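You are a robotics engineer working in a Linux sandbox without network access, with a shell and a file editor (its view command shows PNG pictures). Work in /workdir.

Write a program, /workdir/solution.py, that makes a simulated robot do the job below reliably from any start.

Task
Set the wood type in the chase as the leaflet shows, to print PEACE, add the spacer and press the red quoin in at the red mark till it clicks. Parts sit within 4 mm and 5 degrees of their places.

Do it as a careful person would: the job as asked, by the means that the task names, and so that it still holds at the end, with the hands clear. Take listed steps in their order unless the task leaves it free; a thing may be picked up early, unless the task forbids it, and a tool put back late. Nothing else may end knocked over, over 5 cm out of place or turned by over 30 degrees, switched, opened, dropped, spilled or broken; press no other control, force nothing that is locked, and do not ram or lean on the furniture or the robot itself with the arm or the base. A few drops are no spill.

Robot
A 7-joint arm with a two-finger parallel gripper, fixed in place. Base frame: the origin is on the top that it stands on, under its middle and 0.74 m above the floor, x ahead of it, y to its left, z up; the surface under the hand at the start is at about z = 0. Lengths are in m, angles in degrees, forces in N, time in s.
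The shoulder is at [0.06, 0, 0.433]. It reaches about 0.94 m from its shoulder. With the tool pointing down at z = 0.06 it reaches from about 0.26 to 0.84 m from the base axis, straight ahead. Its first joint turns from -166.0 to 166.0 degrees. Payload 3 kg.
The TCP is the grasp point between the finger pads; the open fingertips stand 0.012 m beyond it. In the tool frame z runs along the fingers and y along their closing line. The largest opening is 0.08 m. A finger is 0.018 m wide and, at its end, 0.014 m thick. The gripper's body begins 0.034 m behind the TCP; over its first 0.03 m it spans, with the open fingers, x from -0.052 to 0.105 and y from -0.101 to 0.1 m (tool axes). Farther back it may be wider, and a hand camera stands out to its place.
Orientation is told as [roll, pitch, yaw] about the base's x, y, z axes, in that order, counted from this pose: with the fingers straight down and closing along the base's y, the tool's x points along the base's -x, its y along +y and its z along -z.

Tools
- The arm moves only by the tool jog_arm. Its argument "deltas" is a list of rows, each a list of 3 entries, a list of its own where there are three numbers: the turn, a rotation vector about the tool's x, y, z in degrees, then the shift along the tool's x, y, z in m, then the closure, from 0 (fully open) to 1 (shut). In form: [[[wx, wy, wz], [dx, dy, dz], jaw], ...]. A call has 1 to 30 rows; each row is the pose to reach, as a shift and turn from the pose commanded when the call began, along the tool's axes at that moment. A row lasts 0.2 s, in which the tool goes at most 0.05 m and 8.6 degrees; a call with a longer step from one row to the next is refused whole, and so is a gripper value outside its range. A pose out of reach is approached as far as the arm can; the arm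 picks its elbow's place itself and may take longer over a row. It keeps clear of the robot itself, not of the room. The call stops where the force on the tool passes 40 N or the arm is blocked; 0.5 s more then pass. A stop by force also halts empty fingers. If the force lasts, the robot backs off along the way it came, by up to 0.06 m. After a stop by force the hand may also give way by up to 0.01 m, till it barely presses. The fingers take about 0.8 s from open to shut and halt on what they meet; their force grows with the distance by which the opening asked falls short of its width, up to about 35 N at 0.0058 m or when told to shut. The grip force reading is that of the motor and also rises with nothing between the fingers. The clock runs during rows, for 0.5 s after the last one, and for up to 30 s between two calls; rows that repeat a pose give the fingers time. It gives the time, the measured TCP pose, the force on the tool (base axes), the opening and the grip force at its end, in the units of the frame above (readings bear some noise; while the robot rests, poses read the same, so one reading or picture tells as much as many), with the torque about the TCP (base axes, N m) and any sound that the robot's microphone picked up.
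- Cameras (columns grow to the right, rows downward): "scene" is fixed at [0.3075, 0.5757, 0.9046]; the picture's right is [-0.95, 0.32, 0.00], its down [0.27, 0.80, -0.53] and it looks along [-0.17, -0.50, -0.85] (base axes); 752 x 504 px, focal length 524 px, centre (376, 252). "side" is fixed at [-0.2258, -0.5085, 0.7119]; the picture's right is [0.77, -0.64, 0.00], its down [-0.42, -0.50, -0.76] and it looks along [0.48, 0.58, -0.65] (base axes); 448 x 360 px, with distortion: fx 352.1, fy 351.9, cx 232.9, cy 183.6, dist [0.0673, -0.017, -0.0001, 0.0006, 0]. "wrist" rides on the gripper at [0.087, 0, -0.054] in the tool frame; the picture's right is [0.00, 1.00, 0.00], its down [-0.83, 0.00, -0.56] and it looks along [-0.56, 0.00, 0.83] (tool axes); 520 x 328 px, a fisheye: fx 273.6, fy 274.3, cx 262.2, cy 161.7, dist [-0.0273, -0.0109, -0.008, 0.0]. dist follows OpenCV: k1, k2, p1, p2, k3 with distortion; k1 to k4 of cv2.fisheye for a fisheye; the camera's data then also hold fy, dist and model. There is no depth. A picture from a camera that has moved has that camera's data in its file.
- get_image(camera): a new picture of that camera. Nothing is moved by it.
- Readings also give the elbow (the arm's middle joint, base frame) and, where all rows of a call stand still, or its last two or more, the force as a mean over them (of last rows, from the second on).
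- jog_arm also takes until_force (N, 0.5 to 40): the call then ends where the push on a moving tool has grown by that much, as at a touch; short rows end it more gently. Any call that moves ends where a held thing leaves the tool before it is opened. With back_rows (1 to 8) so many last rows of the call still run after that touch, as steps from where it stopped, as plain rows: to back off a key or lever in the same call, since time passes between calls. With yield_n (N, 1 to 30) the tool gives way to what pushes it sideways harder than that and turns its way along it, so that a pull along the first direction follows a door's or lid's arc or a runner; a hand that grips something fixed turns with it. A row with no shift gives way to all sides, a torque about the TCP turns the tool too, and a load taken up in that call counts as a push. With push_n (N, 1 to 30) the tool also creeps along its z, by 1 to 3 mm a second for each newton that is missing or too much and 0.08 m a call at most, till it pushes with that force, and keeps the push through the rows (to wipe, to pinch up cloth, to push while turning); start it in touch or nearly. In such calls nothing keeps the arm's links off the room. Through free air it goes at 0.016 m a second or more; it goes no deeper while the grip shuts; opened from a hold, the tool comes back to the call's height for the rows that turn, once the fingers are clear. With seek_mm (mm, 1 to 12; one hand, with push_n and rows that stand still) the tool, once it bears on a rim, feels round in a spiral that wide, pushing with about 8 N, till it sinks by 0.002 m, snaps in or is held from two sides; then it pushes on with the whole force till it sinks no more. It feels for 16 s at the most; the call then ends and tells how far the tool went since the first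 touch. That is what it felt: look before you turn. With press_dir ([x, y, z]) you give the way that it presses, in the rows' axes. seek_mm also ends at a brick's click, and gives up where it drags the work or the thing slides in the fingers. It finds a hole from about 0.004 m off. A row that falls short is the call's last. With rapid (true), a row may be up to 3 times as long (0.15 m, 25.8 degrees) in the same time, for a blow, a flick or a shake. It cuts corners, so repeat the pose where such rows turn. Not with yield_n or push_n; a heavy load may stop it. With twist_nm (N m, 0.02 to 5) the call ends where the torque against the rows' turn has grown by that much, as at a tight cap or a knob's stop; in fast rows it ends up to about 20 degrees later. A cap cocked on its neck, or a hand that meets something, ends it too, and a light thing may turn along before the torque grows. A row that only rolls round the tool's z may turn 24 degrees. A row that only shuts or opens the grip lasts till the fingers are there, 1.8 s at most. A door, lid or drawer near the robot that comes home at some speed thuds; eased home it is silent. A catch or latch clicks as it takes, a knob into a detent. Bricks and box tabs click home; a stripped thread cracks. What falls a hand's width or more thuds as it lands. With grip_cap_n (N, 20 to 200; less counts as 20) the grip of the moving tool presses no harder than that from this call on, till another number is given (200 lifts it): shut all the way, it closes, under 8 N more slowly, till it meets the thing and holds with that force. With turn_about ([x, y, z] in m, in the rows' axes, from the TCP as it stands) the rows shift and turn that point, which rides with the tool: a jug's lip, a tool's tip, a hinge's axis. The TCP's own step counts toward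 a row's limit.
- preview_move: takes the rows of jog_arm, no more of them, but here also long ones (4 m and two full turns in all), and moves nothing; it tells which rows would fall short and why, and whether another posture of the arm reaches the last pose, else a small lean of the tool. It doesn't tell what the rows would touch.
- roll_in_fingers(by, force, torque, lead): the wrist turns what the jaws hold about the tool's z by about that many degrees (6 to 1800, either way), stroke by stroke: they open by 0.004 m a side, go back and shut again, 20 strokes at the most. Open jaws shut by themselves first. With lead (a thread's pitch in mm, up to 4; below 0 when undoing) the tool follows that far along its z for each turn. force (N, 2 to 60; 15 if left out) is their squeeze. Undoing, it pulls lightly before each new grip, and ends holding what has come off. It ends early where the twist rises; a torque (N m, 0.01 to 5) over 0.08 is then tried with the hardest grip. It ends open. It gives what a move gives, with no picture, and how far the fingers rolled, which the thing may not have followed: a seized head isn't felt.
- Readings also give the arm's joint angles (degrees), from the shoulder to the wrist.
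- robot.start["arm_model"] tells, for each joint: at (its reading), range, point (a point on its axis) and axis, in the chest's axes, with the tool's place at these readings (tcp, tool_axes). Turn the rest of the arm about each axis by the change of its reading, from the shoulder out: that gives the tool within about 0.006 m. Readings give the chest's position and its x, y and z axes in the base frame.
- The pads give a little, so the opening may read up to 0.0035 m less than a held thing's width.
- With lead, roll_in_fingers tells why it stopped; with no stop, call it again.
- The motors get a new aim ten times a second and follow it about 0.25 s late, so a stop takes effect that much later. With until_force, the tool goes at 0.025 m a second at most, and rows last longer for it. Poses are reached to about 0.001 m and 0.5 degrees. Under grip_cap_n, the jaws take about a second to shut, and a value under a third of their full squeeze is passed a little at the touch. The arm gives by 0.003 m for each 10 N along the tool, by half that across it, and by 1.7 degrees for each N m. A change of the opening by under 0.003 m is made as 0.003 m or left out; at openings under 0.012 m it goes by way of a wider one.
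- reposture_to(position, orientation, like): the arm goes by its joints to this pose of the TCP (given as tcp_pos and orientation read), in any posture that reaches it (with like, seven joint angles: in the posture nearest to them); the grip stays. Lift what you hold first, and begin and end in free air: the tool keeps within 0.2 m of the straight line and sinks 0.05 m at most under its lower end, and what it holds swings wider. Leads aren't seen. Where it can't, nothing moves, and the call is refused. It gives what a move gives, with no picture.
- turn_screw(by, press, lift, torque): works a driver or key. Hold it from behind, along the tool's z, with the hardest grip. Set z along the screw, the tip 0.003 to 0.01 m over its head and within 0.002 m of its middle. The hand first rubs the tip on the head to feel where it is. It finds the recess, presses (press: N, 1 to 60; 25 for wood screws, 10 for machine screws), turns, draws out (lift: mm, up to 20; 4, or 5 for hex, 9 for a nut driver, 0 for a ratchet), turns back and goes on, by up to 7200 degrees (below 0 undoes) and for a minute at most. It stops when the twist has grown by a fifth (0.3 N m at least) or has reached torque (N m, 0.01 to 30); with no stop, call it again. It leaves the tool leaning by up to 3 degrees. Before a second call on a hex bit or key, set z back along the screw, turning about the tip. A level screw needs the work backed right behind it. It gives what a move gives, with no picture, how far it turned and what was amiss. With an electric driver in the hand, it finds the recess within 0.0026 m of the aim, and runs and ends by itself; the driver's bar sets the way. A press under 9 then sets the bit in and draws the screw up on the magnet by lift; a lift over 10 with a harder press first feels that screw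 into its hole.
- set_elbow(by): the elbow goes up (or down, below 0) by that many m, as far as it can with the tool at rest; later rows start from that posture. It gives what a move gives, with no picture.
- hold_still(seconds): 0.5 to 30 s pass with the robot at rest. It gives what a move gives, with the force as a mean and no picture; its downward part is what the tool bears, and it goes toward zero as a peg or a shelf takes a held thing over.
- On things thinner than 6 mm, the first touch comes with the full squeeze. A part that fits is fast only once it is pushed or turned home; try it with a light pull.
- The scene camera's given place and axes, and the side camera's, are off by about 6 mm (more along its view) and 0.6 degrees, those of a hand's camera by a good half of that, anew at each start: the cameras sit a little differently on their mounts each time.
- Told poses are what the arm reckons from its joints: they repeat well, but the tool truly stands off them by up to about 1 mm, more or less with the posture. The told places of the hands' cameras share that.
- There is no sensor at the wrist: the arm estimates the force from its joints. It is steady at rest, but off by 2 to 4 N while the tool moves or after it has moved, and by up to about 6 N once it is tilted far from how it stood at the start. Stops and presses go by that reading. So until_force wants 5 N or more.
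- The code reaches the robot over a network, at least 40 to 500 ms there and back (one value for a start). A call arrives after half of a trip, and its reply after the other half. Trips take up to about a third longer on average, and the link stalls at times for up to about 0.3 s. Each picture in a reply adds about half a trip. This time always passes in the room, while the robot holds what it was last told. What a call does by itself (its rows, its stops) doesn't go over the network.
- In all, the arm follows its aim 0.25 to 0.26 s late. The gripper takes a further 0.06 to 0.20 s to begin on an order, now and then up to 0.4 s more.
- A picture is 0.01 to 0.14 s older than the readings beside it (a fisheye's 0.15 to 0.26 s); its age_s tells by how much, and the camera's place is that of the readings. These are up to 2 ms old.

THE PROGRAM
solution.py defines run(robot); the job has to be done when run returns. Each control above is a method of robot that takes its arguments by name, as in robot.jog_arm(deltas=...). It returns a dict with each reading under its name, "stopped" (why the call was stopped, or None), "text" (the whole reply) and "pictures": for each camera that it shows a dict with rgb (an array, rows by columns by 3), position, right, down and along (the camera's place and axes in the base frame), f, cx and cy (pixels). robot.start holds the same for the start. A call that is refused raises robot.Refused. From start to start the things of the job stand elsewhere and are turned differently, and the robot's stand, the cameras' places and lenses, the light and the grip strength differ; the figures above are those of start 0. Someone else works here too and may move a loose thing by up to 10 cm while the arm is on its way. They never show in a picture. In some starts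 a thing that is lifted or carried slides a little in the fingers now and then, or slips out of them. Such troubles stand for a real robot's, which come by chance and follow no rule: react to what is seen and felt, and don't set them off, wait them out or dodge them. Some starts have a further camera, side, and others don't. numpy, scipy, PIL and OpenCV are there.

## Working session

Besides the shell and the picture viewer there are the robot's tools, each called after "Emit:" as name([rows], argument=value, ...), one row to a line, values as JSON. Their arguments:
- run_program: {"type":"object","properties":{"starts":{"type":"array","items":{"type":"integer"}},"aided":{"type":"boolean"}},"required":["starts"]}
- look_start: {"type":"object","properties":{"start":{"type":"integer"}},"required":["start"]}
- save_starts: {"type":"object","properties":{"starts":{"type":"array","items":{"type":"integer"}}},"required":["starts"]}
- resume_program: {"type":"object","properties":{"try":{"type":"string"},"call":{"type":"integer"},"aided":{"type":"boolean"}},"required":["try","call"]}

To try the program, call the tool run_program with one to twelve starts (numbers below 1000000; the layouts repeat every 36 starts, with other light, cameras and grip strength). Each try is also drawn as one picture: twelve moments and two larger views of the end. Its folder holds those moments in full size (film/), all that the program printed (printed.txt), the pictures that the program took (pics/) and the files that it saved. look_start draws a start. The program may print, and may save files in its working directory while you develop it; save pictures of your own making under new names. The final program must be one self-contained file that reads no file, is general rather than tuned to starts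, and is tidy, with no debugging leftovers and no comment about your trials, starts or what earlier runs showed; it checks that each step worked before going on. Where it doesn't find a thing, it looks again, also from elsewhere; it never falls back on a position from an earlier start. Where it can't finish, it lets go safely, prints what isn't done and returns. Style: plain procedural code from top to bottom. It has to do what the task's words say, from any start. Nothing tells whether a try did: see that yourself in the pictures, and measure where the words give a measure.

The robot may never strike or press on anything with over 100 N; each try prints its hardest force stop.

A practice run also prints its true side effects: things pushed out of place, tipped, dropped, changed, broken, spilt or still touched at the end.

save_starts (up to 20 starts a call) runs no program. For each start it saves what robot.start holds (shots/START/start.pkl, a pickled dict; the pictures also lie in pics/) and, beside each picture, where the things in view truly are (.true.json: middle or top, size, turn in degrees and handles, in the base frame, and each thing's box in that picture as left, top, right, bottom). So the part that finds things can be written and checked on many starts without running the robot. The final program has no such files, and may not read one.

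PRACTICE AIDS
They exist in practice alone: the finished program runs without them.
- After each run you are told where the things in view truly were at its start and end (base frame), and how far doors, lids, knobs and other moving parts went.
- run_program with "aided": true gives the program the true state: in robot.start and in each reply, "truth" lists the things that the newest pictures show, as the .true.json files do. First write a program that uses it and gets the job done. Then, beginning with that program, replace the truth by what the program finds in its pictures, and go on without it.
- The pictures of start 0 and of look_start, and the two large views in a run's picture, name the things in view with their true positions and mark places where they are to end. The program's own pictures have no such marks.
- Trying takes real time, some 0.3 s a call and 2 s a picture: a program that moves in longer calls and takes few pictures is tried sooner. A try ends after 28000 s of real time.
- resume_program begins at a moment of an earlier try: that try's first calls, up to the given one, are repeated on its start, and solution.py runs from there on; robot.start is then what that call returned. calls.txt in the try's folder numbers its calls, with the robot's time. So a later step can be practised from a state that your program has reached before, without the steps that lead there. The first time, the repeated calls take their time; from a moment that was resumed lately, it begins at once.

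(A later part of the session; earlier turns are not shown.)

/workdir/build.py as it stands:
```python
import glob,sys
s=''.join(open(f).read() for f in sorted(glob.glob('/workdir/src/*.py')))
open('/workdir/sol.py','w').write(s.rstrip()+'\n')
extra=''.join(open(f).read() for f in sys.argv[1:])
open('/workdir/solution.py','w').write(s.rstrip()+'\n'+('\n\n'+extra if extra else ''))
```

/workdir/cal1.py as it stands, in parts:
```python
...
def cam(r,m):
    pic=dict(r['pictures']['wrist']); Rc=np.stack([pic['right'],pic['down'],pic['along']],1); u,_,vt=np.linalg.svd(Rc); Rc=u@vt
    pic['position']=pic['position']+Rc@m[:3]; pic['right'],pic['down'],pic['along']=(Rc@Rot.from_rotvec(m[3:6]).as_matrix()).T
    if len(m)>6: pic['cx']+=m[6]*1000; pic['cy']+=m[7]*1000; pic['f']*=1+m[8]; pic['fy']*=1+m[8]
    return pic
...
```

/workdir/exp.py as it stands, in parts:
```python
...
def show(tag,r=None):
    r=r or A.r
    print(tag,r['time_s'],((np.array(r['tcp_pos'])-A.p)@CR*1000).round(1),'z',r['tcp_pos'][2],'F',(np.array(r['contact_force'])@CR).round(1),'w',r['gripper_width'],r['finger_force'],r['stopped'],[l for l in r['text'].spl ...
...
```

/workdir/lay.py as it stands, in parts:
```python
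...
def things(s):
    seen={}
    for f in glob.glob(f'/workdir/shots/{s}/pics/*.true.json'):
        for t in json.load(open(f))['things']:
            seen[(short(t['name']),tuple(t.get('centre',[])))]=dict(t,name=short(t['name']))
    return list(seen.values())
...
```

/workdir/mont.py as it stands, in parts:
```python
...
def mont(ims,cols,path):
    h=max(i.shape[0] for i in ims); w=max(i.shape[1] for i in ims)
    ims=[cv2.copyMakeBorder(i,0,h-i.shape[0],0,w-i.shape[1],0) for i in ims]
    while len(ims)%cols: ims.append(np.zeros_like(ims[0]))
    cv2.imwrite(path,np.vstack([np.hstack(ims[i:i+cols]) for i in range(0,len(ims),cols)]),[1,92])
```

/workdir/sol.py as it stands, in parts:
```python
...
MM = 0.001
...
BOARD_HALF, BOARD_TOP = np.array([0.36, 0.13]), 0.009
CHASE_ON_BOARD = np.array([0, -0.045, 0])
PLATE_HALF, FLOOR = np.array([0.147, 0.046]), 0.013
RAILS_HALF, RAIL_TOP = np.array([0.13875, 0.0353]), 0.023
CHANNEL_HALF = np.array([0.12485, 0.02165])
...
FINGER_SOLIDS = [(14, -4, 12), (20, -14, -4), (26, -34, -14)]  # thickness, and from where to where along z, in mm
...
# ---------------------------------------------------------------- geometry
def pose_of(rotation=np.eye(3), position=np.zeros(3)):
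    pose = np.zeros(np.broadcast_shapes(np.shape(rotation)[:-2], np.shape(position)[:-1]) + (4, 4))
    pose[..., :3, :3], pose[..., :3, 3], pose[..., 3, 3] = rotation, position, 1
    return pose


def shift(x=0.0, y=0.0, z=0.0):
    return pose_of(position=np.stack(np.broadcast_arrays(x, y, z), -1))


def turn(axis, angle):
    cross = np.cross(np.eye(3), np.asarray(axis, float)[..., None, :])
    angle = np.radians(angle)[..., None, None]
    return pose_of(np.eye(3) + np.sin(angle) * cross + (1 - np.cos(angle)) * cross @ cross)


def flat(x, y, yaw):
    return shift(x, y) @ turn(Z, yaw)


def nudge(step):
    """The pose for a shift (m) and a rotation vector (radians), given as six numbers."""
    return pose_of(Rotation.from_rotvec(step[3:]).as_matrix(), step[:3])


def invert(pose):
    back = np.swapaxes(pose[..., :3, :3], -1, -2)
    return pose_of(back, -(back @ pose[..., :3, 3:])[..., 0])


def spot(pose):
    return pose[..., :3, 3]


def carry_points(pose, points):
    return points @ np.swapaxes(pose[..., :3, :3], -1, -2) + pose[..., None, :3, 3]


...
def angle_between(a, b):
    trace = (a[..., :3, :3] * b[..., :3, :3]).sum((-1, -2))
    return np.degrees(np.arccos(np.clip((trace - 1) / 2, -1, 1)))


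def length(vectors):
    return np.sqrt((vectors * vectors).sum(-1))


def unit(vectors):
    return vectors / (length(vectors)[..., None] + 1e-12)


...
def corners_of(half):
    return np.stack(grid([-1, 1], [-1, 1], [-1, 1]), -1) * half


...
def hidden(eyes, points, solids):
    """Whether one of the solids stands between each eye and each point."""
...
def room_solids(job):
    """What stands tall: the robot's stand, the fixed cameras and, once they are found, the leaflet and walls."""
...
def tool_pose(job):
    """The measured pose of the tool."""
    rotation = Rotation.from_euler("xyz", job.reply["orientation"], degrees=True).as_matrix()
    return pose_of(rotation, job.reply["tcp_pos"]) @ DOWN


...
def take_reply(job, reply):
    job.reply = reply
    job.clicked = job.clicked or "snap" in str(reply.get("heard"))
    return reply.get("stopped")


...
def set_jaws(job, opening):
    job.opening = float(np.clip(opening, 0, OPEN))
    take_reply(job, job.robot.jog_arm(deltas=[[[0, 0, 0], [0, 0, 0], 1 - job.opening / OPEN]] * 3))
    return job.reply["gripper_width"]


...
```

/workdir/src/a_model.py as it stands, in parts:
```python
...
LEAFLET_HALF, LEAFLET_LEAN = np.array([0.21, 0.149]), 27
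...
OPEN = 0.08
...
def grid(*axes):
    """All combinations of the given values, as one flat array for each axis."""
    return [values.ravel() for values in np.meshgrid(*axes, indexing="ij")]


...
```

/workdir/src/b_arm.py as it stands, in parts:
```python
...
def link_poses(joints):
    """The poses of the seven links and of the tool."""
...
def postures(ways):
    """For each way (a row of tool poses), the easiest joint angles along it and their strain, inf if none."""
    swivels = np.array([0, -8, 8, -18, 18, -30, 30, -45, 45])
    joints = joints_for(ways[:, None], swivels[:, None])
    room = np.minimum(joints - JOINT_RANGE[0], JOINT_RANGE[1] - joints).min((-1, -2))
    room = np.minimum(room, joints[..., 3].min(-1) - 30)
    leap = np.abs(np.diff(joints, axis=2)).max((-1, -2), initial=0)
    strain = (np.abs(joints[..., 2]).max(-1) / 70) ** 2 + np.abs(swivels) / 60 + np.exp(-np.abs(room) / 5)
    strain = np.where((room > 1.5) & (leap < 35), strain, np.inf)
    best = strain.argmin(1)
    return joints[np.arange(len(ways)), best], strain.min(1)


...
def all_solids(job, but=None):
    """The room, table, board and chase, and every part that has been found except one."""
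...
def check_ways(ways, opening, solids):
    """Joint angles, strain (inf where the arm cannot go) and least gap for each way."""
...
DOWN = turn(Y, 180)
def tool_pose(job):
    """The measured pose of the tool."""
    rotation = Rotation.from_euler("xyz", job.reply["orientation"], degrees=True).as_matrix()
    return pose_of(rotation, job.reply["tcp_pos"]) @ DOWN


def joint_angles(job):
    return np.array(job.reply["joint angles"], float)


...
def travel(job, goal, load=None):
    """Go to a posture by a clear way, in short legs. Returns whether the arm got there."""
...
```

View /workdir/runs/014_start11/film/00_145s.png

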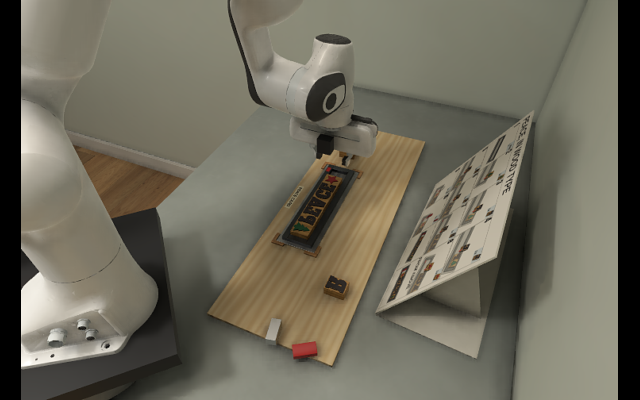

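```bash
cd /workdir && cat > src/c_camera.py <<'E'
# ---------------------------------------------------------------- pictures
def project(lens, points):
    """Pixels of points that are given in the camera's frame."""
    x, y, z = points[..., 0], points[..., 1], points[..., 2]
    k = lens.get("dist", np.zeros(5))
    if lens.get("model") == "fisheye":
        radius = np.hypot(x, y) + 1e-9
        angle = np.minimum(np.arctan2(radius, z), 1.3)
        square = angle * angle
        scale = angle * (1 + square * (k[0] + square * (k[1] + square * (k[2] + square * k[3])))) / radius
    else:
        z = np.maximum(z, 0.01)
        square = np.minimum((x * x + y * y) / (z * z), 2)
        scale = (1 + square * (k[0] + square * (k[1] + square * k[4]))) / z
    return np.stack([lens["cx"] + lens["f"] * x * scale, lens["cy"] + lens.get("fy", lens["f"]) * y * scale], -1)


def pixels(view, points):
    return project(view.lens, (points - spot(view.pose)) @ view.pose[:3, :3])


def sample(image, at):
    """The image's values at pixel positions (..., 2); zero outside."""
    rows = np.zeros((-(-at[..., 0].size // 1024) * 1024 + 1024, 2), np.float32)
    rows[:at[..., 0].size] = at.reshape(-1, 2)
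    values = cv2.remap(image, rows.reshape(-1, 1024, 2), None, cv2.INTER_LINEAR)
    return values.reshape((-1,) + image.shape[2:])[:at[..., 0].size].reshape(at.shape[:-1] + image.shape[2:])


def paint(image, at, value):
    cv2.fillPoly(image, [np.round(at * 16).astype(np.int32)], value, shift=4)


def paint_solid(image, view, pose, half, value):
    corners = carry_points(pose, corners_of(half))
    at = pixels(view, np.concatenate([corners, ((corners[:, None] + corners) / 2).reshape(-1, 3)]))
    paint(image, cv2.convexHull(at.astype(np.float32))[:, 0], value)


def camera_pose(picture):
    axes = np.stack([picture["right"], picture["down"], picture["along"]], 1)
    return pose_of(Rotation.from_matrix(axes).as_matrix(), picture["position"])


def make_view(job, camera, picture):
    """A picture as log colours, with its camera's pose and a mask of the pixels that show the scene."""
    view = SimpleNamespace(lens=picture, told=camera_pose(picture), tool=tool_pose(job))
    view.pose = view.told @ nudge(job.mount) if camera == "wrist" else view.told
    view.colour = np.log(cv2.GaussianBlur(picture["rgb"].astype(np.float32), (0, 0), 0.6) + 12)
    view.valid = np.zeros(picture["rgb"].shape[:2], np.float32)
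    view.valid[3:-3, 3:-3] = 1
    if camera == "wrist":
        rows, columns = np.indices(view.valid.shape)
        view.valid *= np.hypot(columns - picture["cx"], rows - picture["cy"]) < 0.92 * picture["f"]
        for y in np.arange(-0.1, 0.11, 0.04):
            paint_solid(view.valid, view, view.tool @ shift(0.015, y, -0.04), np.array([0.005, 0.02, 0.007]), 0)
        for side, (thick, low, high) in [(side, finger) for side in (-1, 1) for finger in FINGER_SOLIDS]:
            middle = shift(0, side * (job.reply["gripper_width"] + thick * MM) / 2, (low + high) * MM / 2)
            paint_solid(view.valid, view, view.tool @ middle, np.array([23, thick + 4, high - low + 3]) * MM / 2, 0)
    return view


def take_view(job, camera="wrist"):
    take_reply(job, job.robot.hold_still(seconds=0.5))
    return make_view(job, camera, job.robot.get_image(camera=camera)["pictures"][camera])


def seen_by(view, points, solids=()):
    """Whether each point shows in the view."""
    shown = sample(view.valid, pixels(view, points)) > 0.99
    return shown & ~hidden(spot(view.pose)[None], points.reshape(-1, 3), solids).reshape(shown.shape)


# ---------------------------------------------------------------- fitting models to edges
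# A model is a stack of edge samples. Each holds a point, the edge's direction, the direction toward its lighter
# side (zero if unknown) and two normals that both have to face the camera for the edge to show.
def edge(start, end, lighter, normals, spacing):
    count = max(1, int(round(length(end - start) / spacing)))
    points = start + (end - start) * ((np.arange(count) + 0.5) / count)[:, None]
    return np.array([[point, unit(end - start), lighter, *normals] for point in points])


def relief_edges(outline, low, high, spacing, lighter_outside=1, hole=False):
    """The visible border of a raised shape: the foot of the walls that face the camera, the top of the others."""
    outline = np.c_[outline, np.zeros(len(outline))]
    following = np.roll(outline, -1, 0)
    sense = np.sign(np.cross(outline, following)[:, 2].sum()) * (-1 if hole else 1)
    edges = []
    for start, end in zip(outline, following):
        out = sense * unit(np.cross(end - start, Z))
        edges += [edge(start + low * Z, end + low * Z, out * lighter_outside, (out, Z), spacing),
                  edge(start + high * Z, end + high * Z, out * lighter_outside, (-out, Z), spacing)]
    return np.concatenate(edges)


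def rectangle(half):
    return np.array([(-1, -1), (1, -1), (1, 1), (-1, 1)]) * half


CHASE_EDGES = np.concatenate([relief_edges(rectangle(RAILS_HALF), FLOOR, RAIL_TOP, 5 * MM),
                              relief_edges(rectangle(CHANNEL_HALF), FLOOR, RAIL_TOP - 1.5 * MM, 5 * MM, hole=True)])
BOARD_EDGES = relief_edges(rectangle(BOARD_HALF), 0, BOARD_TOP, 15 * MM, lighter_outside=0)


def edges_in_view(view, model, pose, solids=()):
    """The model's samples that show, with their pixels and their normals in the picture (toward the lighter side)."""
    sight = unit(spot(invert(pose) @ view.pose) - model[:, 0])
    model = model[((model[:, 3:] * sight[:, None]).sum(-1) > [0, 0.05]).all(1)]
    points = carry_points(pose, model[:, 0])
    at, ahead, aside = (pixels(view, carry_points(pose, model[:, 0] + step * 1e-4))
                        for step in (0, model[:, 1], model[:, 2]))
    normals = unit(ahead - at)[:, ::-1] * [1, -1]
    normals *= np.where(((aside - at) * normals).sum(1) < 0, -1, 1)[:, None]
    shown = seen_by(view, points + unit(spot(view.pose) - points) * 2 * MM, solids)
    return model[shown], at[shown], normals[shown]


def match_edges(view, model, pose, reach, solids=()):
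    """Search along each sample's normal, up to reach metres away, for the edge in the picture."""
    model, at, normals = edges_in_view(view, model, pose, solids)
    span = max(1.5, reach * view.lens["f"] / length(spot(view.pose) - spot(pose)))
    offsets = np.arange(-np.ceil(span * 2) - 2, np.ceil(span * 2) + 2.1) / 2
    line = at[:, None] + normals[:, None] * offsets[:, None]
    profile = sum(sample(view.colour, line + k * (normals[:, ::-1] * [1, -1])[:, None]) for k in (-1.2, 0, 1.2)) / 3
    change = profile[:, 2:] - profile[:, :-2]
    strength = length(change) * (sample(view.valid, line[:, 1:-1]) > 0.99)
    peaks = (strength[:, 1:-1] >= strength[:, 2:]) & (strength[:, 1:-1] > strength[:, :-2])
    peaks &= (change[:, 1:-1, :2].sum(-1) > 0) | (length(model[:, 2]) == 0)[:, None]
    merit = peaks * np.sqrt(strength[:, 1:-1]) * np.exp(-0.5 * (offsets[2:-2] / span) ** 2)
    best, rows = merit.argmax(1) + 1, np.arange(len(at))
    before, peak, after = (strength[rows, best + k] for k in (-1, 0, 1))
    found = offsets[best + 1] + 0.25 * (after - before) / np.maximum(2 * peak - before - after, 1e-6)
    good = (merit.max(1) > 0) & (peak > 0.02)
    weights = np.minimum(peak / 0.12, 1)
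    return model[good, 0], (at + normals * found[:, None])[good], normals[good], weights[good], span, len(at)


def fit_edges(views, model, pose, doubt, reaches, solids=(), mount=None):
    """Move a model until its edges lie on those of the views.

    doubt holds how far the pose may be off along and about its own axes (m, degrees; zero holds it fast). With
    mount, the wrist camera's mounting error is fitted along. Returns the pose, the mount and the share that fits.
    """
    spread = np.r_[doubt[:3], np.radians(doubt[3:]), [] if mount is None else [4 * MM] * 3 + [0.008] * 3]
    free = np.nonzero(spread)[0]
    values = np.zeros(len(spread))
    if mount is not None:
        values[6:] = mount / spread[6:]

    def misses(values, matches):
        placed = pose @ nudge((values * spread)[:6])
        eyes = [view.pose if mount is None else view.told @ nudge((values * spread)[6:]) for view in views]
        return np.concatenate([((project(view.lens, carry_points(invert(eye) @ placed, match[0])) - match[1])
                                * match[2]).sum(1) for view, eye, match in zip(views, eyes, matches)])

    for reach in reaches:
        matches = [match_edges(view, model, pose @ nudge((values * spread)[:6]), reach, solids) for view in views]
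        trust = np.concatenate([match[3] for match in matches])
        scale = np.concatenate([np.full(len(match[3]), match[4] / 3) for match in matches])
        miss = misses(values, matches)
        slopes = np.stack([misses(values + 1e-3 * np.eye(len(values))[i], matches) - miss for i in free], 1) / 1e-3
        step = np.zeros(len(free))
        for _ in range(4):
            weighted = slopes.T * trust / (scale ** 2 + (miss + slopes @ step) ** 2) / 4
            step = -np.linalg.solve(weighted @ slopes + np.eye(len(free)), weighted @ miss + values[free])
        values[free] += step
        for view in views if mount is not None else []:
            view.pose = view.told @ nudge((values * spread)[6:])
    share = (np.abs(miss + slopes @ step) < 1).sum() / max(10, sum(match[5] for match in matches))
    return pose @ nudge((values * spread)[:6]), (values * spread)[6:], share


# ---------------------------------------------------------------- finding the board, the chase and the leaflet
def map_points(frame, half, cell, height):
    columns, rows = np.meshgrid(*(np.arange(-round(size / cell), round(size / cell) + 1) * cell for size in half))
    return carry_points(frame, np.stack([columns, rows, np.full_like(rows, height)], -1))


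def map_slopes(features):
    features = cv2.GaussianBlur(features, (0, 0), 1)
    return np.stack([cv2.Sobel(features, -1, 1, 0), cv2.Sobel(features, -1, 0, 1)], -1) / 8


def search_board(job, views, frame, half, cell, yaws):
    """Correlate the board's warm outline and the chase's dark rails with the views. Returns the pose and its lead."""
    points, evidence, cover = map_points(frame, half, cell, FLOOR), 0, 0.5
    for view in views:
        colour = sample(view.colour, pixels(view, points))
        shown = cv2.erode(seen_by(view, points, room_solids(job)[:1]).astype(np.float32), np.ones((7, 7)))
        slopes = map_slopes(np.dstack([colour[..., 0] - colour[..., 2], colour[..., 1] / 2]))
        evidence = evidence + slopes / (length(slopes) + 0.05)[..., None] * shown[..., None, None]
        cover = cover + shown
    evidence = (evidence / np.sqrt(cover)[..., None, None]).reshape(points.shape[:2] + (4,)).astype(np.float32)
    found = []
    for yaw in yaws:
        extent = np.abs(turn(Z, yaw)[:2, :2]) @ BOARD_HALF + 5 * cell
        on_board = np.abs(map_points(turn(Z, -yaw), extent, cell, 0))[..., :2]
        on_chase = np.abs(map_points(shift(*-CHASE_ON_BOARD) @ turn(Z, -yaw), extent, cell, 0))[..., :2]
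        board, plate, rails, channel = (np.clip((size - where).min(-1) / cell + 0.5, 0, 1) for size, where in
                                        ((BOARD_HALF, on_board), (PLATE_HALF, on_chase), (RAILS_HALF, on_chase),
                                         (CHANNEL_HALF, on_chase)))
        template = map_slopes(np.dstack([board - plate, channel - rails]).astype(np.float32))
        scores = cv2.matchTemplate(evidence, template.reshape(board.shape + (4,)), cv2.TM_CCORR)
        _, score, _, (column, row) = cv2.minMaxLoc(scores)
        x, y = (np.array([column, row]) - (np.array(scores.shape[::-1]) - 1) / 2) * cell
        found.append((score, frame @ flat(x, y, yaw)))
    score, pose = max(found, key=lambda entry: entry[0])
    return pose, score / max([other for other, rival in found if angle_between(pose, rival) > 20], default=score)


E
python3 build.py && cat > dev.py <<'E'
from sol import *; import sol,time,pickle,sys,lay; from mont import mont
def mkjob(st):
    return SimpleNamespace(reply=st,mount=np.zeros(6),board=None,fixed_eyes=[],parts=[],clicked=False)
def trueboard(s):
    c,yaw,_=lay.board(s); return flat(c[0],c[1],yaw)
def perr(a,b):
    d=invert(b)@a; return (spot(d)*1000).round(1).tolist(),round(float(angle_between(a,b)),1)
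E
cat > t0.py <<'E'
from dev import *
for s in range(36):
    st=lay.start(s); job=mkjob(st); V={c:make_view(job,c,p) for c,p in st['pictures'].items()}; out=[]
    for cams in (['scene'],['scene','wrist'],['scene','wrist','side']):
        t=time.time(); p,lead=search_board(job,[V[c] for c in cams],shift(.35),(.8,1.0),.008,np.arange(0,360,3)); out+=[perr(p,trueboard(s)),round(lead,2)]
    print(s,*out,round(time.time()-t,1))
E
python3 t0.py
```

```text
0 ([0.0, 1.0, 0.0], 0.0) 1.8 ([0.0, 1.0, 0.0], 0.0) 2.01 ([0.0, 1.0, 0.0], 0.0) 2.1 1.3
1 ([16.0, 1.0, 0.0], 3.0) 1.75 ([16.0, 1.0, 0.0], 0.0) 1.98 ([8.0, 9.0, 0.0], 0.0) 1.95 1.3
2 ([-4.0, 17.0, 0.0], 3.0) 1.4 ([4.0, -7.0, 0.0], 0.0) 1.64 ([4.0, -7.0, 0.0], 0.0) 1.74 1.1
3 ([12.0, 1.0, 0.0], 0.0) 1.68 ([12.0, 1.0, 0.0], 0.0) 1.68 ([-4.0, 1.0, 0.0], 0.0) 1.78 1.2
4 ([-10.0, 3.0, 0.0], 0.0) 2.08 ([-2.0, 3.0, 0.0], 0.0) 2.09 ([-2.0, 3.0, 0.0], 0.0) 2.05 1.2
5 ([-1.4, -6.8, 0.0], 0.0) 1.79 ([4.2, -1.2, 0.0], 0.0) 1.83 ([-1.4, -6.8, 0.0], 0.0) 1.93 0.9
6 ([-19.8, -6.8, 0.0], 0.0) 1.94 ([-14.1, -1.2, 0.0], 0.0) 1.99 ([-14.1, -1.2, 0.0], 0.0) 1.98 0.9
7 ([15.6, 4.5, 0.0], 0.0) 1.97 ([15.6, 4.5, 0.0], 0.0) 1.94 ([4.2, 4.5, 0.0], 0.0) 2.02 1.0
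8 ([-12.0, 9.0, 0.0], 0.0) 1.86 ([-4.0, 9.0, 0.0], 3.0) 1.88 ([-4.0, 9.0, 0.0], 3.0) 1.77 0.9
9 ([-1.4, 10.2, 0.0], 0.0) 1.85 ([4.2, 4.5, 0.0], 0.0) 1.86 ([4.2, 4.5, 0.0], 0.0) 1.88 1.0
10 ([2.8, -1.2, 0.0], 0.0) 1.95 ([2.8, -1.2, 0.0], 0.0) 2.02 ([-2.8, -6.8, 0.0], 0.0) 1.96 0.9
11 ([8.5, -1.2, 0.0], 0.0) 2.12 ([2.8, -6.8, 0.0], 0.0) 1.97 ([8.5, -1.2, 0.0], 0.0) 2.03 1.2
12 ([-4.0, 9.0, 0.0], 0.0) 1.71 ([-4.0, 9.0, 0.0], 0.0) 1.73 ([-4.0, 9.0, 0.0], 0.0) 1.8 1.2
13 ([-1.4, 9.3, 0.0], 0.0) 1.75 ([-7.0, 3.6, 0.0], 0.0) 1.73 ([4.3, 3.6, 0.0], 0.0) 1.81 1.2
14 ([-4.0, 1.0, 0.0], 0.0) 1.75 ([-4.0, 1.0, 0.0], 0.0) 1.94 ([-4.0, 1.0, 0.0], 0.0) 1.94 1.2
15 ([-25.5, 3.1, 0.0], 0.0) 1.94 ([-25.5, 3.1, 0.0], 0.0) 1.96 ([8.5, 3.1, 0.0], 0.0) 2.02 1.2
16 ([2.9, -6.3, 0.0], 0.0) 1.91 ([2.9, -6.3, 0.0], 0.0) 1.86 ([-2.8, -0.6, 0.0], 0.0) 1.95 1.0
17 ([4.0, 1.0, 0.0], 0.0) 1.69 ([4.0, 1.0, 0.0], 0.0) 1.74 ([-4.0, 1.0, 0.0], 0.0) 1.78 0.9
18 ([-36.0, -7.0, 0.0], 0.0) 1.8 ([-28.0, 1.0, 0.0], 0.0) 1.97 ([-4.0, 1.0, 0.0], 0.0) 1.98 1.2
19 ([-2.8, -2.6, 0.0], 0.0) 1.97 ([-2.8, -2.6, 0.0], 0.0) 1.97 ([-2.8, -2.6, 0.0], 0.0) 1.99 1.2
20 ([-8.0, 9.0, 0.0], 0.0) 1.81 ([-8.0, 9.0, 0.0], 0.0) 1.83 ([-8.0, 9.0, 0.0], 0.0) 1.99 1.2
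21 ([12.0, -7.0, 0.0], 0.0) 1.86 ([12.0, -7.0, 0.0], 0.0) 1.85 ([4.0, -7.0, 0.0], 0.0) 2.04 1.2
22 ([10.0, -13.0, 0.0], 0.0) 1.83 ([2.0, -5.0, 0.0], 0.0) 1.87 ([2.0, -5.0, 0.0], 0.0) 1.9 1.2
23 ([0.0, 1.0, 0.0], 0.0) 1.92 ([0.0, 1.0, 0.0], 0.0) 2.06 ([8.0, 1.0, 0.0], 0.0) 2.05 1.2
24 ([-8.5, 4.5, 0.0], 0.0) 2.04 ([-8.5, 4.5, 0.0], 0.0) 1.92 ([-2.8, -1.2, 0.0], 0.0) 1.94 1.2
25 ([5.7, 10.2, 0.0], 0.0) 1.82 ([-0.0, 4.5, 0.0], 0.0) 1.88 ([-0.0, 4.5, 0.0], 0.0) 2.02 1.2
26 ([-8.5, -18.1, 0.0], 0.0) 2.02 ([-14.1, -12.5, 0.0], 0.0) 1.85 ([-8.5, -6.8, 0.0], 0.0) 1.83 1.2
27 ([-4.0, 1.0, 0.0], 0.0) 1.9 ([-4.0, 1.0, 0.0], 0.0) 1.9 ([-4.0, -7.0, 0.0], 0.0) 1.82 1.2
28 ([-2.8, -5.4, 0.0], 0.0) 1.76 ([-2.8, -5.4, 0.0], 0.0) 1.75 ([-2.8, -5.4, 0.0], 0.0) 1.83 1.1
29 ([-6.0, 11.0, 0.0], 0.0) 1.88 ([-6.0, 3.0, 0.0], 0.0) 1.85 ([-6.0, 3.0, 0.0], 0.0) 1.84 1.0
30 ([-9.9, 4.5, 0.0], 0.0) 1.83 ([-9.9, 4.5, 0.0], 3.0) 1.95 ([1.4, 4.5, 0.0], 3.0) 1.94 1.0
31 ([8.5, 10.2, 0.0], 0.0) 1.9 ([8.5, 10.2, 0.0], 0.0) 1.92 ([2.8, 4.5, 0.0], 0.0) 1.98 1.0
32 ([8.5, 8.7, 0.0], 0.0) 1.93 ([8.5, 8.7, 0.0], 0.0) 1.94 ([8.5, 8.7, 0.0], 0.0) 1.94 1.0
33 ([25.5, 9.3, 0.0], 0.0) 2.05 ([25.5, 9.3, 0.0], 0.0) 2.18 ([8.5, 3.6, 0.0], 0.0) 1.95 1.0
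34 ([-5.7, -1.2, 0.0], 0.0) 1.84 ([-5.7, -1.2, 0.0], 0.0) 1.92 ([-0.0, 4.5, 0.0], 0.0) 1.92 0.9
35 ([-24.7, 4.3, 0.0], 0.0) 1.82 ([-13.4, 4.3, 0.0], 0.0) 1.9 ([-2.1, 4.3, 0.0], 0.0) 1.99 0.9
```

```bash
cd /workdir && df -h . | tail -1 && cat > src/e_look.py <<'E'
# ---------------------------------------------------------------- choosing views
def view_worth(job, eyes, points, distance):
    """How well cameras at these poses would show each point, and the directions that they see it from."""
    at = project(job.lens, carry_points(invert(eyes), points)) - [job.lens["cx"], job.lens["cy"]]
    inside = np.clip(np.minimum(0.8 - length(at) / job.lens["f"], 0.2 - at[..., 1] / job.lens["f"]) * 12, 0, 1)
    inside *= np.clip((job.lens["cy"] + at[..., 1]) / 25, 0, 1)
    sight = spot(eyes)[:, None] - points
    near = np.minimum(1, distance / length(sight)) ** 2
    steep = np.interp(unit(sight)[..., 2], [0.35, 0.65, 0.94, 1], [0, 1, 1, 0.4])
    return inside * near * steep * ~hidden(spot(eyes), points, room_solids(job)), unit(sight)


def look_at(job, points, distance, views):
    """Take the wrist view that adds most to what the given views show of the points. Returns it, or None."""
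    aims = points[np.unique(np.linspace(0, len(points) - 1, 15).astype(int))]
    index, bearing, tilt, away = grid(np.arange(len(aims)), np.arange(0, 360, 30 if len(aims) > 1 else 15),
                                      [-24, -10, 4, 18], [0.95 * distance, 1.2 * distance])
    focus = carry_points(job.wrist_camera, away[:, None] * unit(np.array([0, -0.12, 1])))
    tools = pose_of(position=aims[index]) @ turn(Z, bearing) @ DOWN @ turn(Y, tilt) @ pose_of(position=-focus)
    joints, strain, gap = check_ways(tools[:, None], job.reply["gripper_width"], all_solids(job))
    able = np.isfinite(strain) & (gap > 0.012)
    joints, strain = joints[able, 0], strain[able]
    worth, sight = view_worth(job, tools[able] @ job.wrist_camera, points, distance)
    for view in views:
        had, direction = view_worth(job, view.pose[None], points, distance)
        worth *= 1 - had * (0.5 + 0.45 * np.exp(5 * ((sight * direction).sum(-1) - 1)))
    effort = strain / 8 + length((joints - joint_angles(job)) * [1, 1, 1, 1, 0.5, 0.5, 0.3]) / 600
    for choice in np.argsort(-worth.sum(1) / (1 + effort))[:40:5]:
        if travel(job, joints[choice]):
            return take_view(job)
    return None


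def board_area(job, margin):
    """Points that cover the board and the table around it."""
    x, y = grid(np.linspace(-1, 1, 21) * (BOARD_HALF[0] + margin), np.linspace(-BOARD_HALF[1] - margin, 0.17, 9))
    return carry_points(job.board, np.c_[x, y, np.full_like(x, 0.02)])


def leaflet_poses(job, x, foot, yaw):
    return job.board @ flat(x, foot, yaw) @ turn(X, 90 - LEAFLET_LEAN) @ shift(y=LEAFLET_HALF[1])


def set_board(job, pose):
    job.board, job.chase = pose, pose @ shift(*CHASE_ON_BOARD)


E
cat > hook_rec.py <<'E'
import pickle, time, traceback
class Rec:
    def __init__(s, r): s.r=r; s.start=r.start; s.Refused=r.Refused; s.log=[('start','',{},r.start)]; s.tag=''; s.t=0
    def __getattr__(s, n):
        def f(**k):
            t=time.time()
            try: o=getattr(s.r,n)(**k)
            except s.r.Refused as e:
                print('REFUSED',n,str(e)[:200]); raise
            s.t+=time.time()-t
            s.log.append((n,s.tag,k,o))
            if o.get('stopped'): print('  stop:',n,o['stopped'][:70])
            return o
        return f
E
cat > hook_data.py <<'E'
def run(robot):
    robot=Rec(robot); t0=time.time()
    try: collect(robot)
    except Exception: traceback.print_exc()
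    print('real',round(time.time()-t0),'in calls',round(robot.t),'calls',len(robot.log))
    pickle.dump(robot.log,open('rec.pkl','wb'))
def collect(robot):
    st=robot.start
    job=SimpleNamespace(robot=robot,reply=st,mount=np.zeros(6),board=None,parts=[],clicked=False,opening=OPEN,lens=st['pictures']['wrist'],
        fixed_eyes=[p['position'] for c,p in st['pictures'].items() if c!='wrist'])
    job.wrist_camera=invert(tool_pose(job))@camera_pose(job.lens)
    V=[make_view(job,c,p) for c,p in st['pictures'].items()]
    set_board(job,search_board(job,V,shift(.35),(.8,1.0),.008,np.arange(0,360,3))[0])
    job.leaflet=leaflet_poses(job,-.04,.17,0); job.leaflet_doubt=.05
    W=[]; robot.tag='survey'
    for i in range(8):
        v=look_at(job,board_area(job,.07),.28,W)
        if v is None: print('no view'); break
        W.append(v)
        if i==2: set_board(job,search_board(job,W,job.board,(.46,.23),.003,np.arange(-4,4.1,1))[0]); job.leaflet=leaflet_poses(job,-.04,.17,0); job.leaflet_doubt=.02
    job.leaflet_doubt=.005
    T={}
    for n,tag,k,o in robot.log:
        for t in o.get('truth',[]):
            if any(w in t['name'] for w in('block','quoin')): T[t['name'],tuple(np.round(t['centre'],2))]=t
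    T=list(T.values())
    for t in T: job.parts.append(SimpleNamespace(kind='N',pose=shift(*t['centre'])))
    rng=np.random.default_rng(int(abs(st['tcp_pos'][0])*1e4))
    for t in T:
        if t['name'] in('letter n block','letter r block'): continue
        if t['tilt']==0 and 'letter' in t['name'] and rng.random()<.6: continue
        p=np.array([t['centre']]); C=[]; robot.tag=t['name']
        for i in range(1 if t['tilt']==0 and 'spacer' not in t['name'] else 2):
            v=look_at(job,p,.15,C)
            if v is None: print('no view',t['name']); break
            C.append(v)
E
python3 build.py hook_rec.py hook_data.py && cat > fake.py <<'E'
from dev import *
class Fake:
    class Refused(Exception): pass
    def __init__(s,n):
        s.start=dict(lay.start(n)); s.J=np.array(s.start['joint angles']); s.w=.08; s.n=0; s.truth=[dict(t,name=t['name']+' block') for t in lay.things(n) if t['size'][1]==.042]
        s.start['truth']=s.truth
        s.cam=invert(link_poses(s.J)[7])@camera_pose(s.start['pictures']['wrist'])
    def rep(s):
        T=link_poses(s.J)[7]
        return {'stopped':None,'tcp_pos':spot(T),'orientation':Rotation.from_matrix((T@DOWN)[:3,:3]).as_euler('xyz',degrees=True),'joint angles':s.J,'gripper_width':s.w}
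    def reposture_to(s,position,orientation,like): s.J=np.array(like); s.n+=1; return s.rep()
    def hold_still(s,seconds): return s.rep()
    def get_image(s,camera):
        C=link_poses(s.J)[7]@s.cam
        return dict(s.rep(),pictures={camera:dict(s.start['pictures']['wrist'],position=spot(C),right=C[:3,0],down=C[:3,1],along=C[:3,2])})
E
cat > t0.py <<'E'
from fake import *; import solution
solution.search_board=lambda *a:(trueboard(s),2)
for s in (0,1,6,25):
    r=solution.Rec(Fake(s)); t=time.time(); solution.collect(r); print(s,time.time()-t,r.r.n)
    for n,tag,k,o in r.log:
        if n=='get_image' and tag=='survey': C=invert(trueboard(s))@camera_pose(o['pictures']['wrist']); print('  ',spot(C).round(2),C[:3,2].round(2),np.round(o['joint angles']))
E
python3 t0.py
```

```text
/dev/vda        252G  1.6G   80G   2% /
0 3.1991758346557617 44
   [0.   0.19 0.29] [-0.   -0.7  -0.72] [  25.  -13.  -11.  163.    0.   39. -166.]
   [-0.34  0.13  0.23] [ 0.35 -0.6  -0.72] [  39.   15.   15.  139.    0.   36. -156.]
   [0.26 0.14 0.29] [-0.   -0.7  -0.72] [ -25.  -15.   -7.  165.  -11.   39. -202.]
   [ 0.46 -0.06  0.29] [-0.7   0.   -0.72] [ -46.  -15.  -18.  164.    0.   38. -153.]
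   [-0.35 -0.07  0.26] [ 0.44  0.25 -0.86] [ 64.   5.  -1. 155.  11.  18. 112.]
   [-0.26 -0.22  0.29] [ 0.    0.7  -0.72] [ 54. -12.  24. 165. -12.  25.  88.]
   [0.44 0.25 0.23] [-0.6  -0.35 -0.72] [ -47.   20.   13.  131.    0.   39. -155.]
   [ 0.24 -0.1   0.28] [ 0.14  0.24 -0.96] [-61. -12.  19. 171.  -0.  38. -13.]
1 3.153165817260742 54
   [-0.   -0.22  0.29] [-0.    0.7  -0.72] [-61. -18. -16. 171.  12.  25. -87.]
   [-0.13  0.19  0.29] [ 0.   -0.7  -0.72] [ -14.   -8.  -15.  157.  -11.   40. -200.]
   [ 0.34 -0.2   0.23] [-0.35  0.6  -0.72] [ -99.   33.   17.  110.    0.   42. -114.]
   [0.43 0.04 0.29] [-0.6  -0.35 -0.72] [ -70.   43.   -3.   79.   -0.   67. -192.]
   [-0.26  0.19  0.29] [ 0.   -0.7  -0.72] [ -15.  -15.    6.  165.    0.   40. -189.]
   [0.08 0.04 0.29] [ 0.6  -0.35 -0.72] [-48.  11. -17. 137. -11.  27.  65.]
   [ 0.09 -0.07  0.26] [-0.44  0.25 -0.86] [ -50.    1.  -11.  160.  -11.   17. -110.]
   [-0.48  0.12  0.23] [ 0.74 -0.42 -0.53] [  50.   -6.  -28.  162.  -24.   46. -197.]
6 2.8799960613250732 45
   [-0.05 -0.21  0.29] [ 0.18  0.67 -0.72] [ 59.   9. -25. 139. -11.  34. 103.]
   [-0.18  0.18  0.29] [ 0.18 -0.67 -0.72] [   6.   40.   11.   87.    0.   61. -135.]
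   [0.11 0.08 0.29] [ 0.49 -0.49 -0.72] [   4.   -6.   -2.  156.    0.   41. -179.]
   [-0.33 -0.09  0.26] [ 0.36  0.36 -0.86] [ 37.  51. -12.  76.  16.  53. 110.]
   [0.44 0.12 0.23] [-0.6  -0.6  -0.53] [ -19.   -8.  -19.  164.   25.   41. -150.]
   [ 0.16 -0.06  0.23] [-0.67  0.18 -0.72] [  0.   9.  15. 156.   0.   5. -15.]
   [-0.1  -0.06  0.23] [-0.67  0.18 -0.72] [ 27.  36.   1. 107.  -0.  27.  -3.]
   [ 0.29 -0.09  0.28] [-0.2   0.2  -0.96] [  6.  -7.  -4. 166.   0.  39.   2.]
25 3.2773592472076416 51
   [0.05 0.18 0.29] [-0.18 -0.67 -0.72] [  27.  -10.    1.  160.    0.   40. -182.]
   [0.37 0.05 0.23] [-0.49 -0.49 -0.72] [  -2.   12.  -11.  143.   -0.   35. -193.]
   [-0.37  0.1   0.23] [ 0.49 -0.49 -0.72] [  99.    3.  -12.  158.   -0.   30. -183.]
   [ 0.33 -0.14  0.26] [-0.36  0.35 -0.87] [   7.    1.  -28.  161.  -11.   17. -100.]
   [-0.21  0.18  0.29] [-0.18 -0.67 -0.72] [  67.   -8.    3.  158.   11.   38. -149.]
   [0.41 0.28 0.23] [-0.49 -0.49 -0.72] [   2.   35.    1.  104.   -0.   51. -178.]
   [ 0.25 -0.08  0.23] [-0.82  0.22 -0.53] [ -11.   -8.   -3.  165.   25.   43. -155.]
   [-0.49  0.01  0.26] [ 0.49 -0.13 -0.87] [  83.    4.   18.  157.    0.   15. -199.]
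```

Emit:
run_program(starts=[0,1,6], aided=true)

```text
start 0: the program ran to its end; ended at 92 s after 66 calls; force stops 0; side effects: none; picture: runs/015_start0/film.png
truly, at the start (base frame, m): spacer block middle [0.3, -0.173, 0.019], turned -65.0 degrees; star ornament block middle [0.403, 0.194, 0.021], turned 62.0 degrees; letter e block middle [0.167, -0.226, 0.021], turned 98.0 degrees; letter c block middle [0.32, -0.003, 0.021], turned 168.0 degrees; letter a block middle [0.157, 0.3, 0.021], turned 176.0 degrees; letter e block middle [0.225, 0.411, 0.021], turned -142.0 degrees; letter p block middle [0.332, 0.142, 0.021], turned -123.0 degrees; fir ornament block middle [0.32, 0.216, 0.021], turned 161.0 degrees; spring quoin middle [0.274, -0.25, 0.017], turned -80.0 degrees; letter r block middle [0.357, -0.127, 0.021], turned -90.0 degrees
truly, at the end (base frame, m): spacer block middle [0.3, -0.173, 0.019], turned -65.0 degrees; star ornament block middle [0.403, 0.194, 0.021], turned 62.0 degrees; letter e block middle [0.167, -0.226, 0.021], turned 98.0 degrees; letter c block middle [0.32, -0.003, 0.021], turned 168.0 degrees; letter a block middle [0.157, 0.3, 0.021], turned 176.0 degrees; letter e block middle [0.225, 0.411, 0.021], turned -142.0 degrees; letter p block middle [0.332, 0.142, 0.021], turned -123.0 degrees; fir ornament block middle [0.32, 0.216, 0.021], turned 161.0 degrees; spring quoin middle [0.274, -0.25, 0.017], turned -80.0 degrees; letter r block middle [0.357, -0.127, 0.021], turned -90.0 degrees; type chase middle [0.232, 0.088, 0.016], turned -90.0 degrees; type setting board middle [0.277, 0.088, 0.007], turned -90.0 degrees; leaflet middle [0.564, 0.083, 0.133], turned -93.0 degrees
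real 87 in calls 82 calls 67

start 1: the program ran to its end; ended at 119 s after 81 calls; force stops 0; side effects: none; picture: runs/015_start1/film.png
truly, at the start (base frame, m): spacer block middle [0.163, -0.551, 0.019], turned 31.0 degrees; star ornament block middle [0.387, -0.181, 0.021], turned -180.0 degrees; letter e block middle [0.124, -0.622, 0.013], turned -121.0 degrees; letter c block middle [0.424, -0.354, 0.017], turned 61.0 degrees; letter a block middle [0.389, 0.004, 0.021], turned -168.0 degrees; letter e block middle [0.186, 0.039, 0.021], turned -55.0 degrees; letter p block middle [0.363, -0.278, 0.021], turned -173.0 degrees; fir ornament block middle [0.416, -0.089, 0.018], turned 119.0 degrees; spring quoin middle [0.414, -0.609, 0.015], turned 0.0 degrees; leaflet middle [0.567, -0.269, 0.133], turned -89.0 degrees; type setting board middle [0.277, -0.312, 0.007], turned -90.0 degrees; type chase middle [0.232, -0.312, 0.016], turned -90.0 degrees; letter n block middle [0.222, -0.097, 0.021], turned -86.0 degrees; letter r block middle [0.357, -0.527, 0.021], turned -90.0 degrees
truly, at the end (base frame, m): spacer block middle [0.163, -0.551, 0.019], turned 31.0 degrees; star ornament block middle [0.387, -0.181, 0.021], turned -180.0 degrees; letter e block middle [0.124, -0.622, 0.013], turned -121.0 degrees; letter c block middle [0.424, -0.354, 0.017], turned 61.0 degrees; letter a block middle [0.389, 0.004, 0.021], turned -168.0 degrees; letter e block middle [0.186, 0.039, 0.021], turned -55.0 degrees; letter p block middle [0.363, -0.278, 0.021], turned -173.0 degrees; fir ornament block middle [0.416, -0.089, 0.018], turned 119.0 degrees; spring quoin middle [0.414, -0.609, 0.015], turned 0.0 degrees;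 letter r block middle [0.357, -0.527, 0.021], turned -90.0 degrees; type setting board middle [0.277, -0.312, 0.007], turned -90.0 degrees; type chase middle [0.232, -0.312, 0.016], turned -90.0 degrees; leaflet middle [0.567, -0.269, 0.133], turned -89.0 degrees
real 106 in calls 101 calls 82

start 6: the program ran to its end; ended at 150 s after 89 calls; force stops 0; side effects: none; picture: runs/015_start6/film.png
truly, at the start (base frame, m): spacer block middle [0.393, 0.202, 0.015], turned -13.0 degrees; star ornament block middle [0.714, 0.117, 0.017], turned -133.0 degrees; letter e block middle [0.394, -0.002, 0.021], turned -26.0 degrees; letter c block middle [0.632, 0.032, 0.016], turned -43.0 degrees; letter a block middle [0.742, 0.478, 0.017], turned -144.0 degrees; letter e block middle [0.704, 0.306, 0.021], turned 122.0 degrees; letter p block middle [0.728, 0.189, 0.021], turned 134.0 degrees; fir ornament block middle [0.501, 0.003, 0.021], turned 126.0 degrees; spring quoin middle [0.429, -0.14, 0.017], turned -52.0 degrees; type chase middle [0.509, 0.181, 0.016], turned -135.0 degrees
truly, at the end (base frame, m): spacer block middle [0.393, 0.202, 0.015], turned -13.0 degrees; star ornament block middle [0.707, 0.066, 0.012], turned -144.0 degrees; letter e block middle [0.394, -0.002, 0.021], turned -26.0 degrees; letter c block middle [0.632, 0.032, 0.016], turned -43.0 degrees; letter a block middle [0.742, 0.478, 0.017], turned -144.0 degrees; letter e block middle [0.704, 0.306, 0.021], turned 122.0 degrees; letter p block middle [0.728, 0.189, 0.021], turned 134.0 degrees; fir ornament block middle [0.501, 0.003, 0.021], turned 126.0 degrees; spring quoin middle [0.429, -0.14, 0.017], turned -52.0 degrees; letter r block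 middle [0.445, -0.059, 0.021], turned -135.0 degrees; type setting board middle [0.541, 0.149, 0.007], turned -135.0 degrees; type chase middle [0.509, 0.181, 0.016], turned -135.0 degrees; leaflet middle [0.774, -0.054, 0.133], turned -135.0 degrees
real 122 in calls 117 calls 90
```

```bash
cd /workdir && ls -la --time-style=full-iso runs/015_start*/rec.pkl && cat > t0.py <<'E'
from dev import *
L=pickle.load(open('runs/015_start6/rec.pkl','rb'))
last=None
for i,(n,tag,k,o) in enumerate(L):
    st=[t['centre'] for t in o.get('truth',[]) if 'star' in t['name']]
    if n!='hold_still' and i<52: print(i,n[:4],tag[:6],o['time_s'],np.round(o['tcp_pos'],2),st,len(o.get('truth',[])))
ims=[o['pictures']['wrist']['rgb'][:,:,::-1] for n,tag,k,o in L if n=='get_image' and tag=='survey']
L=pickle.load(open('runs/015_start0/rec.pkl','rb'))
ims+=[o['pictures']['wrist']['rgb'][:,:,::-1] for n,tag,k,o in L if n=='get_image' and tag=='survey']
mont(ims,4,'v/a.jpg')
for s in (0,1,6):
    L=pickle.load(open(f'runs/015_start{s}/rec.pkl','rb'))
    print(np.max([np.abs(np.array(o['joint angles'])-k['like']) for n,tag,k,o in L if n=='reposture_to'],0).round(1))
E
python3 t0.py
```

```text
-rw-r--r-- 1 agent agent 10004199 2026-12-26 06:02:22.770070693 +0000 runs/015_start0/rec.pkl
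-rw-r--r-- 1 agent agent 12095563 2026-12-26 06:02:42.062071616 +0000 runs/015_start1/rec.pkl
-rw-r--r-- 1 agent agent 12633484 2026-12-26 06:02:57.434072350 +0000 runs/015_start6/rec.pkl
0 star  0.0 [0.26 0.38 0.27] [[0.714, 0.117, 0.017]] 10
1 repo survey 3.3 [0.49 0.27 0.25] [[0.714, 0.117, 0.017]] 13Traceback (most recent call last):
  File "/workdir/t0.py", line 6, in <module>
    if n!='hold_still' and i<52: print(i,n[:4],tag[:6],o['time_s'],np.round(o['tcp_pos'],2),st,len(o.get('truth',[])))
                                                       ~^^^^^^^^^^
KeyError: 'time_s'
```

View /workdir/v/a.jpg

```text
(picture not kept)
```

```bash
cd /workdir && cat > t0.py <<'E'
from dev import *
L=pickle.load(open('runs/015_start6/rec.pkl','rb'))
last=None
for i,(n,tag,k,o) in enumerate(L):
    st=[t['centre'] for t in o.get('truth',[]) if 'star' in t['name']]
    if 'tcp_pos' in o: tcp=(o['time_s'],np.round(o['tcp_pos'],2))
    if st and st!=last: print(i,n[:4],tag[:6],tcp,st); last=st
    elif n=='reposture_to' and i<30: print(i,tcp,len(st))
print([k for k in L[3][3]],L[3][0])
ims=[o['pictures']['wrist']['rgb'][:,:,::-1] for n,tag,k,o in L if n=='get_image' and tag=='survey'][:6]
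L=pickle.load(open('runs/015_start0/rec.pkl','rb'))
ims+=[o['pictures']['wrist']['rgb'][:,:,::-1] for n,tag,k,o in L if n=='get_image' and tag=='survey'][:6]
mont(ims,3,'v/a.jpg')
for s in (0,1,6):
    L=pickle.load(open(f'runs/015_start{s}/rec.pkl','rb'))
    print(np.max([np.abs(np.array(o['joint angles'])-k['like']) for n,tag,k,o in L if n=='reposture_to'],0).round(1))
E
python3 t0.py
```

```text
0 star  (0.0, array([0.26, 0.38, 0.27])) [[0.714, 0.117, 0.017]]
1 (3.3, array([0.49, 0.27, 0.25])) 1
4 (8.1, array([0.57, 0.26, 0.25])) 1
5 (10.9, array([0.65, 0.25, 0.25])) 1
6 (13.8, array([0.72, 0.21, 0.25])) 1
9 (17.3, array([0.65, 0.14, 0.26])) 1
10 (19.0, array([0.55, 0.07, 0.26])) 1
11 (20.6, array([0.43, 0.02, 0.25])) 1
14 (25.9, array([0.57, 0.1 , 0.25])) 1
15 (29.2, array([0.67, 0.22, 0.24])) 1
16 (32.4, array([0.71, 0.36, 0.2 ])) 1
19 (37.3, array([0.69, 0.13, 0.26])) 1
20 (40.2, array([ 0.55, -0.04,  0.28])) 1
21 (43.1, array([ 0.37, -0.08,  0.25])) 1
24 (48.1, array([0.42, 0.02, 0.25])) 1
25 (51.1, array([0.42, 0.16, 0.25])) 1
28 (54.8, array([0.34, 0.01, 0.2 ])) 1
46 repo star o (82.9, array([0.69, 0.12, 0.09])) [[0.707, 0.066, 0.012]]
['stopped', 'text', 'taken', 'truth', 'pictures'] get_image
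[7.3 0.4 7.4 0.3 5.8 0.5 4. ]
[17.8  0.4 17.8  0.3  9.3  0.6  7.6]
[4.7 0.3 4.7 0.5 3.4 0.6 2.5]
```

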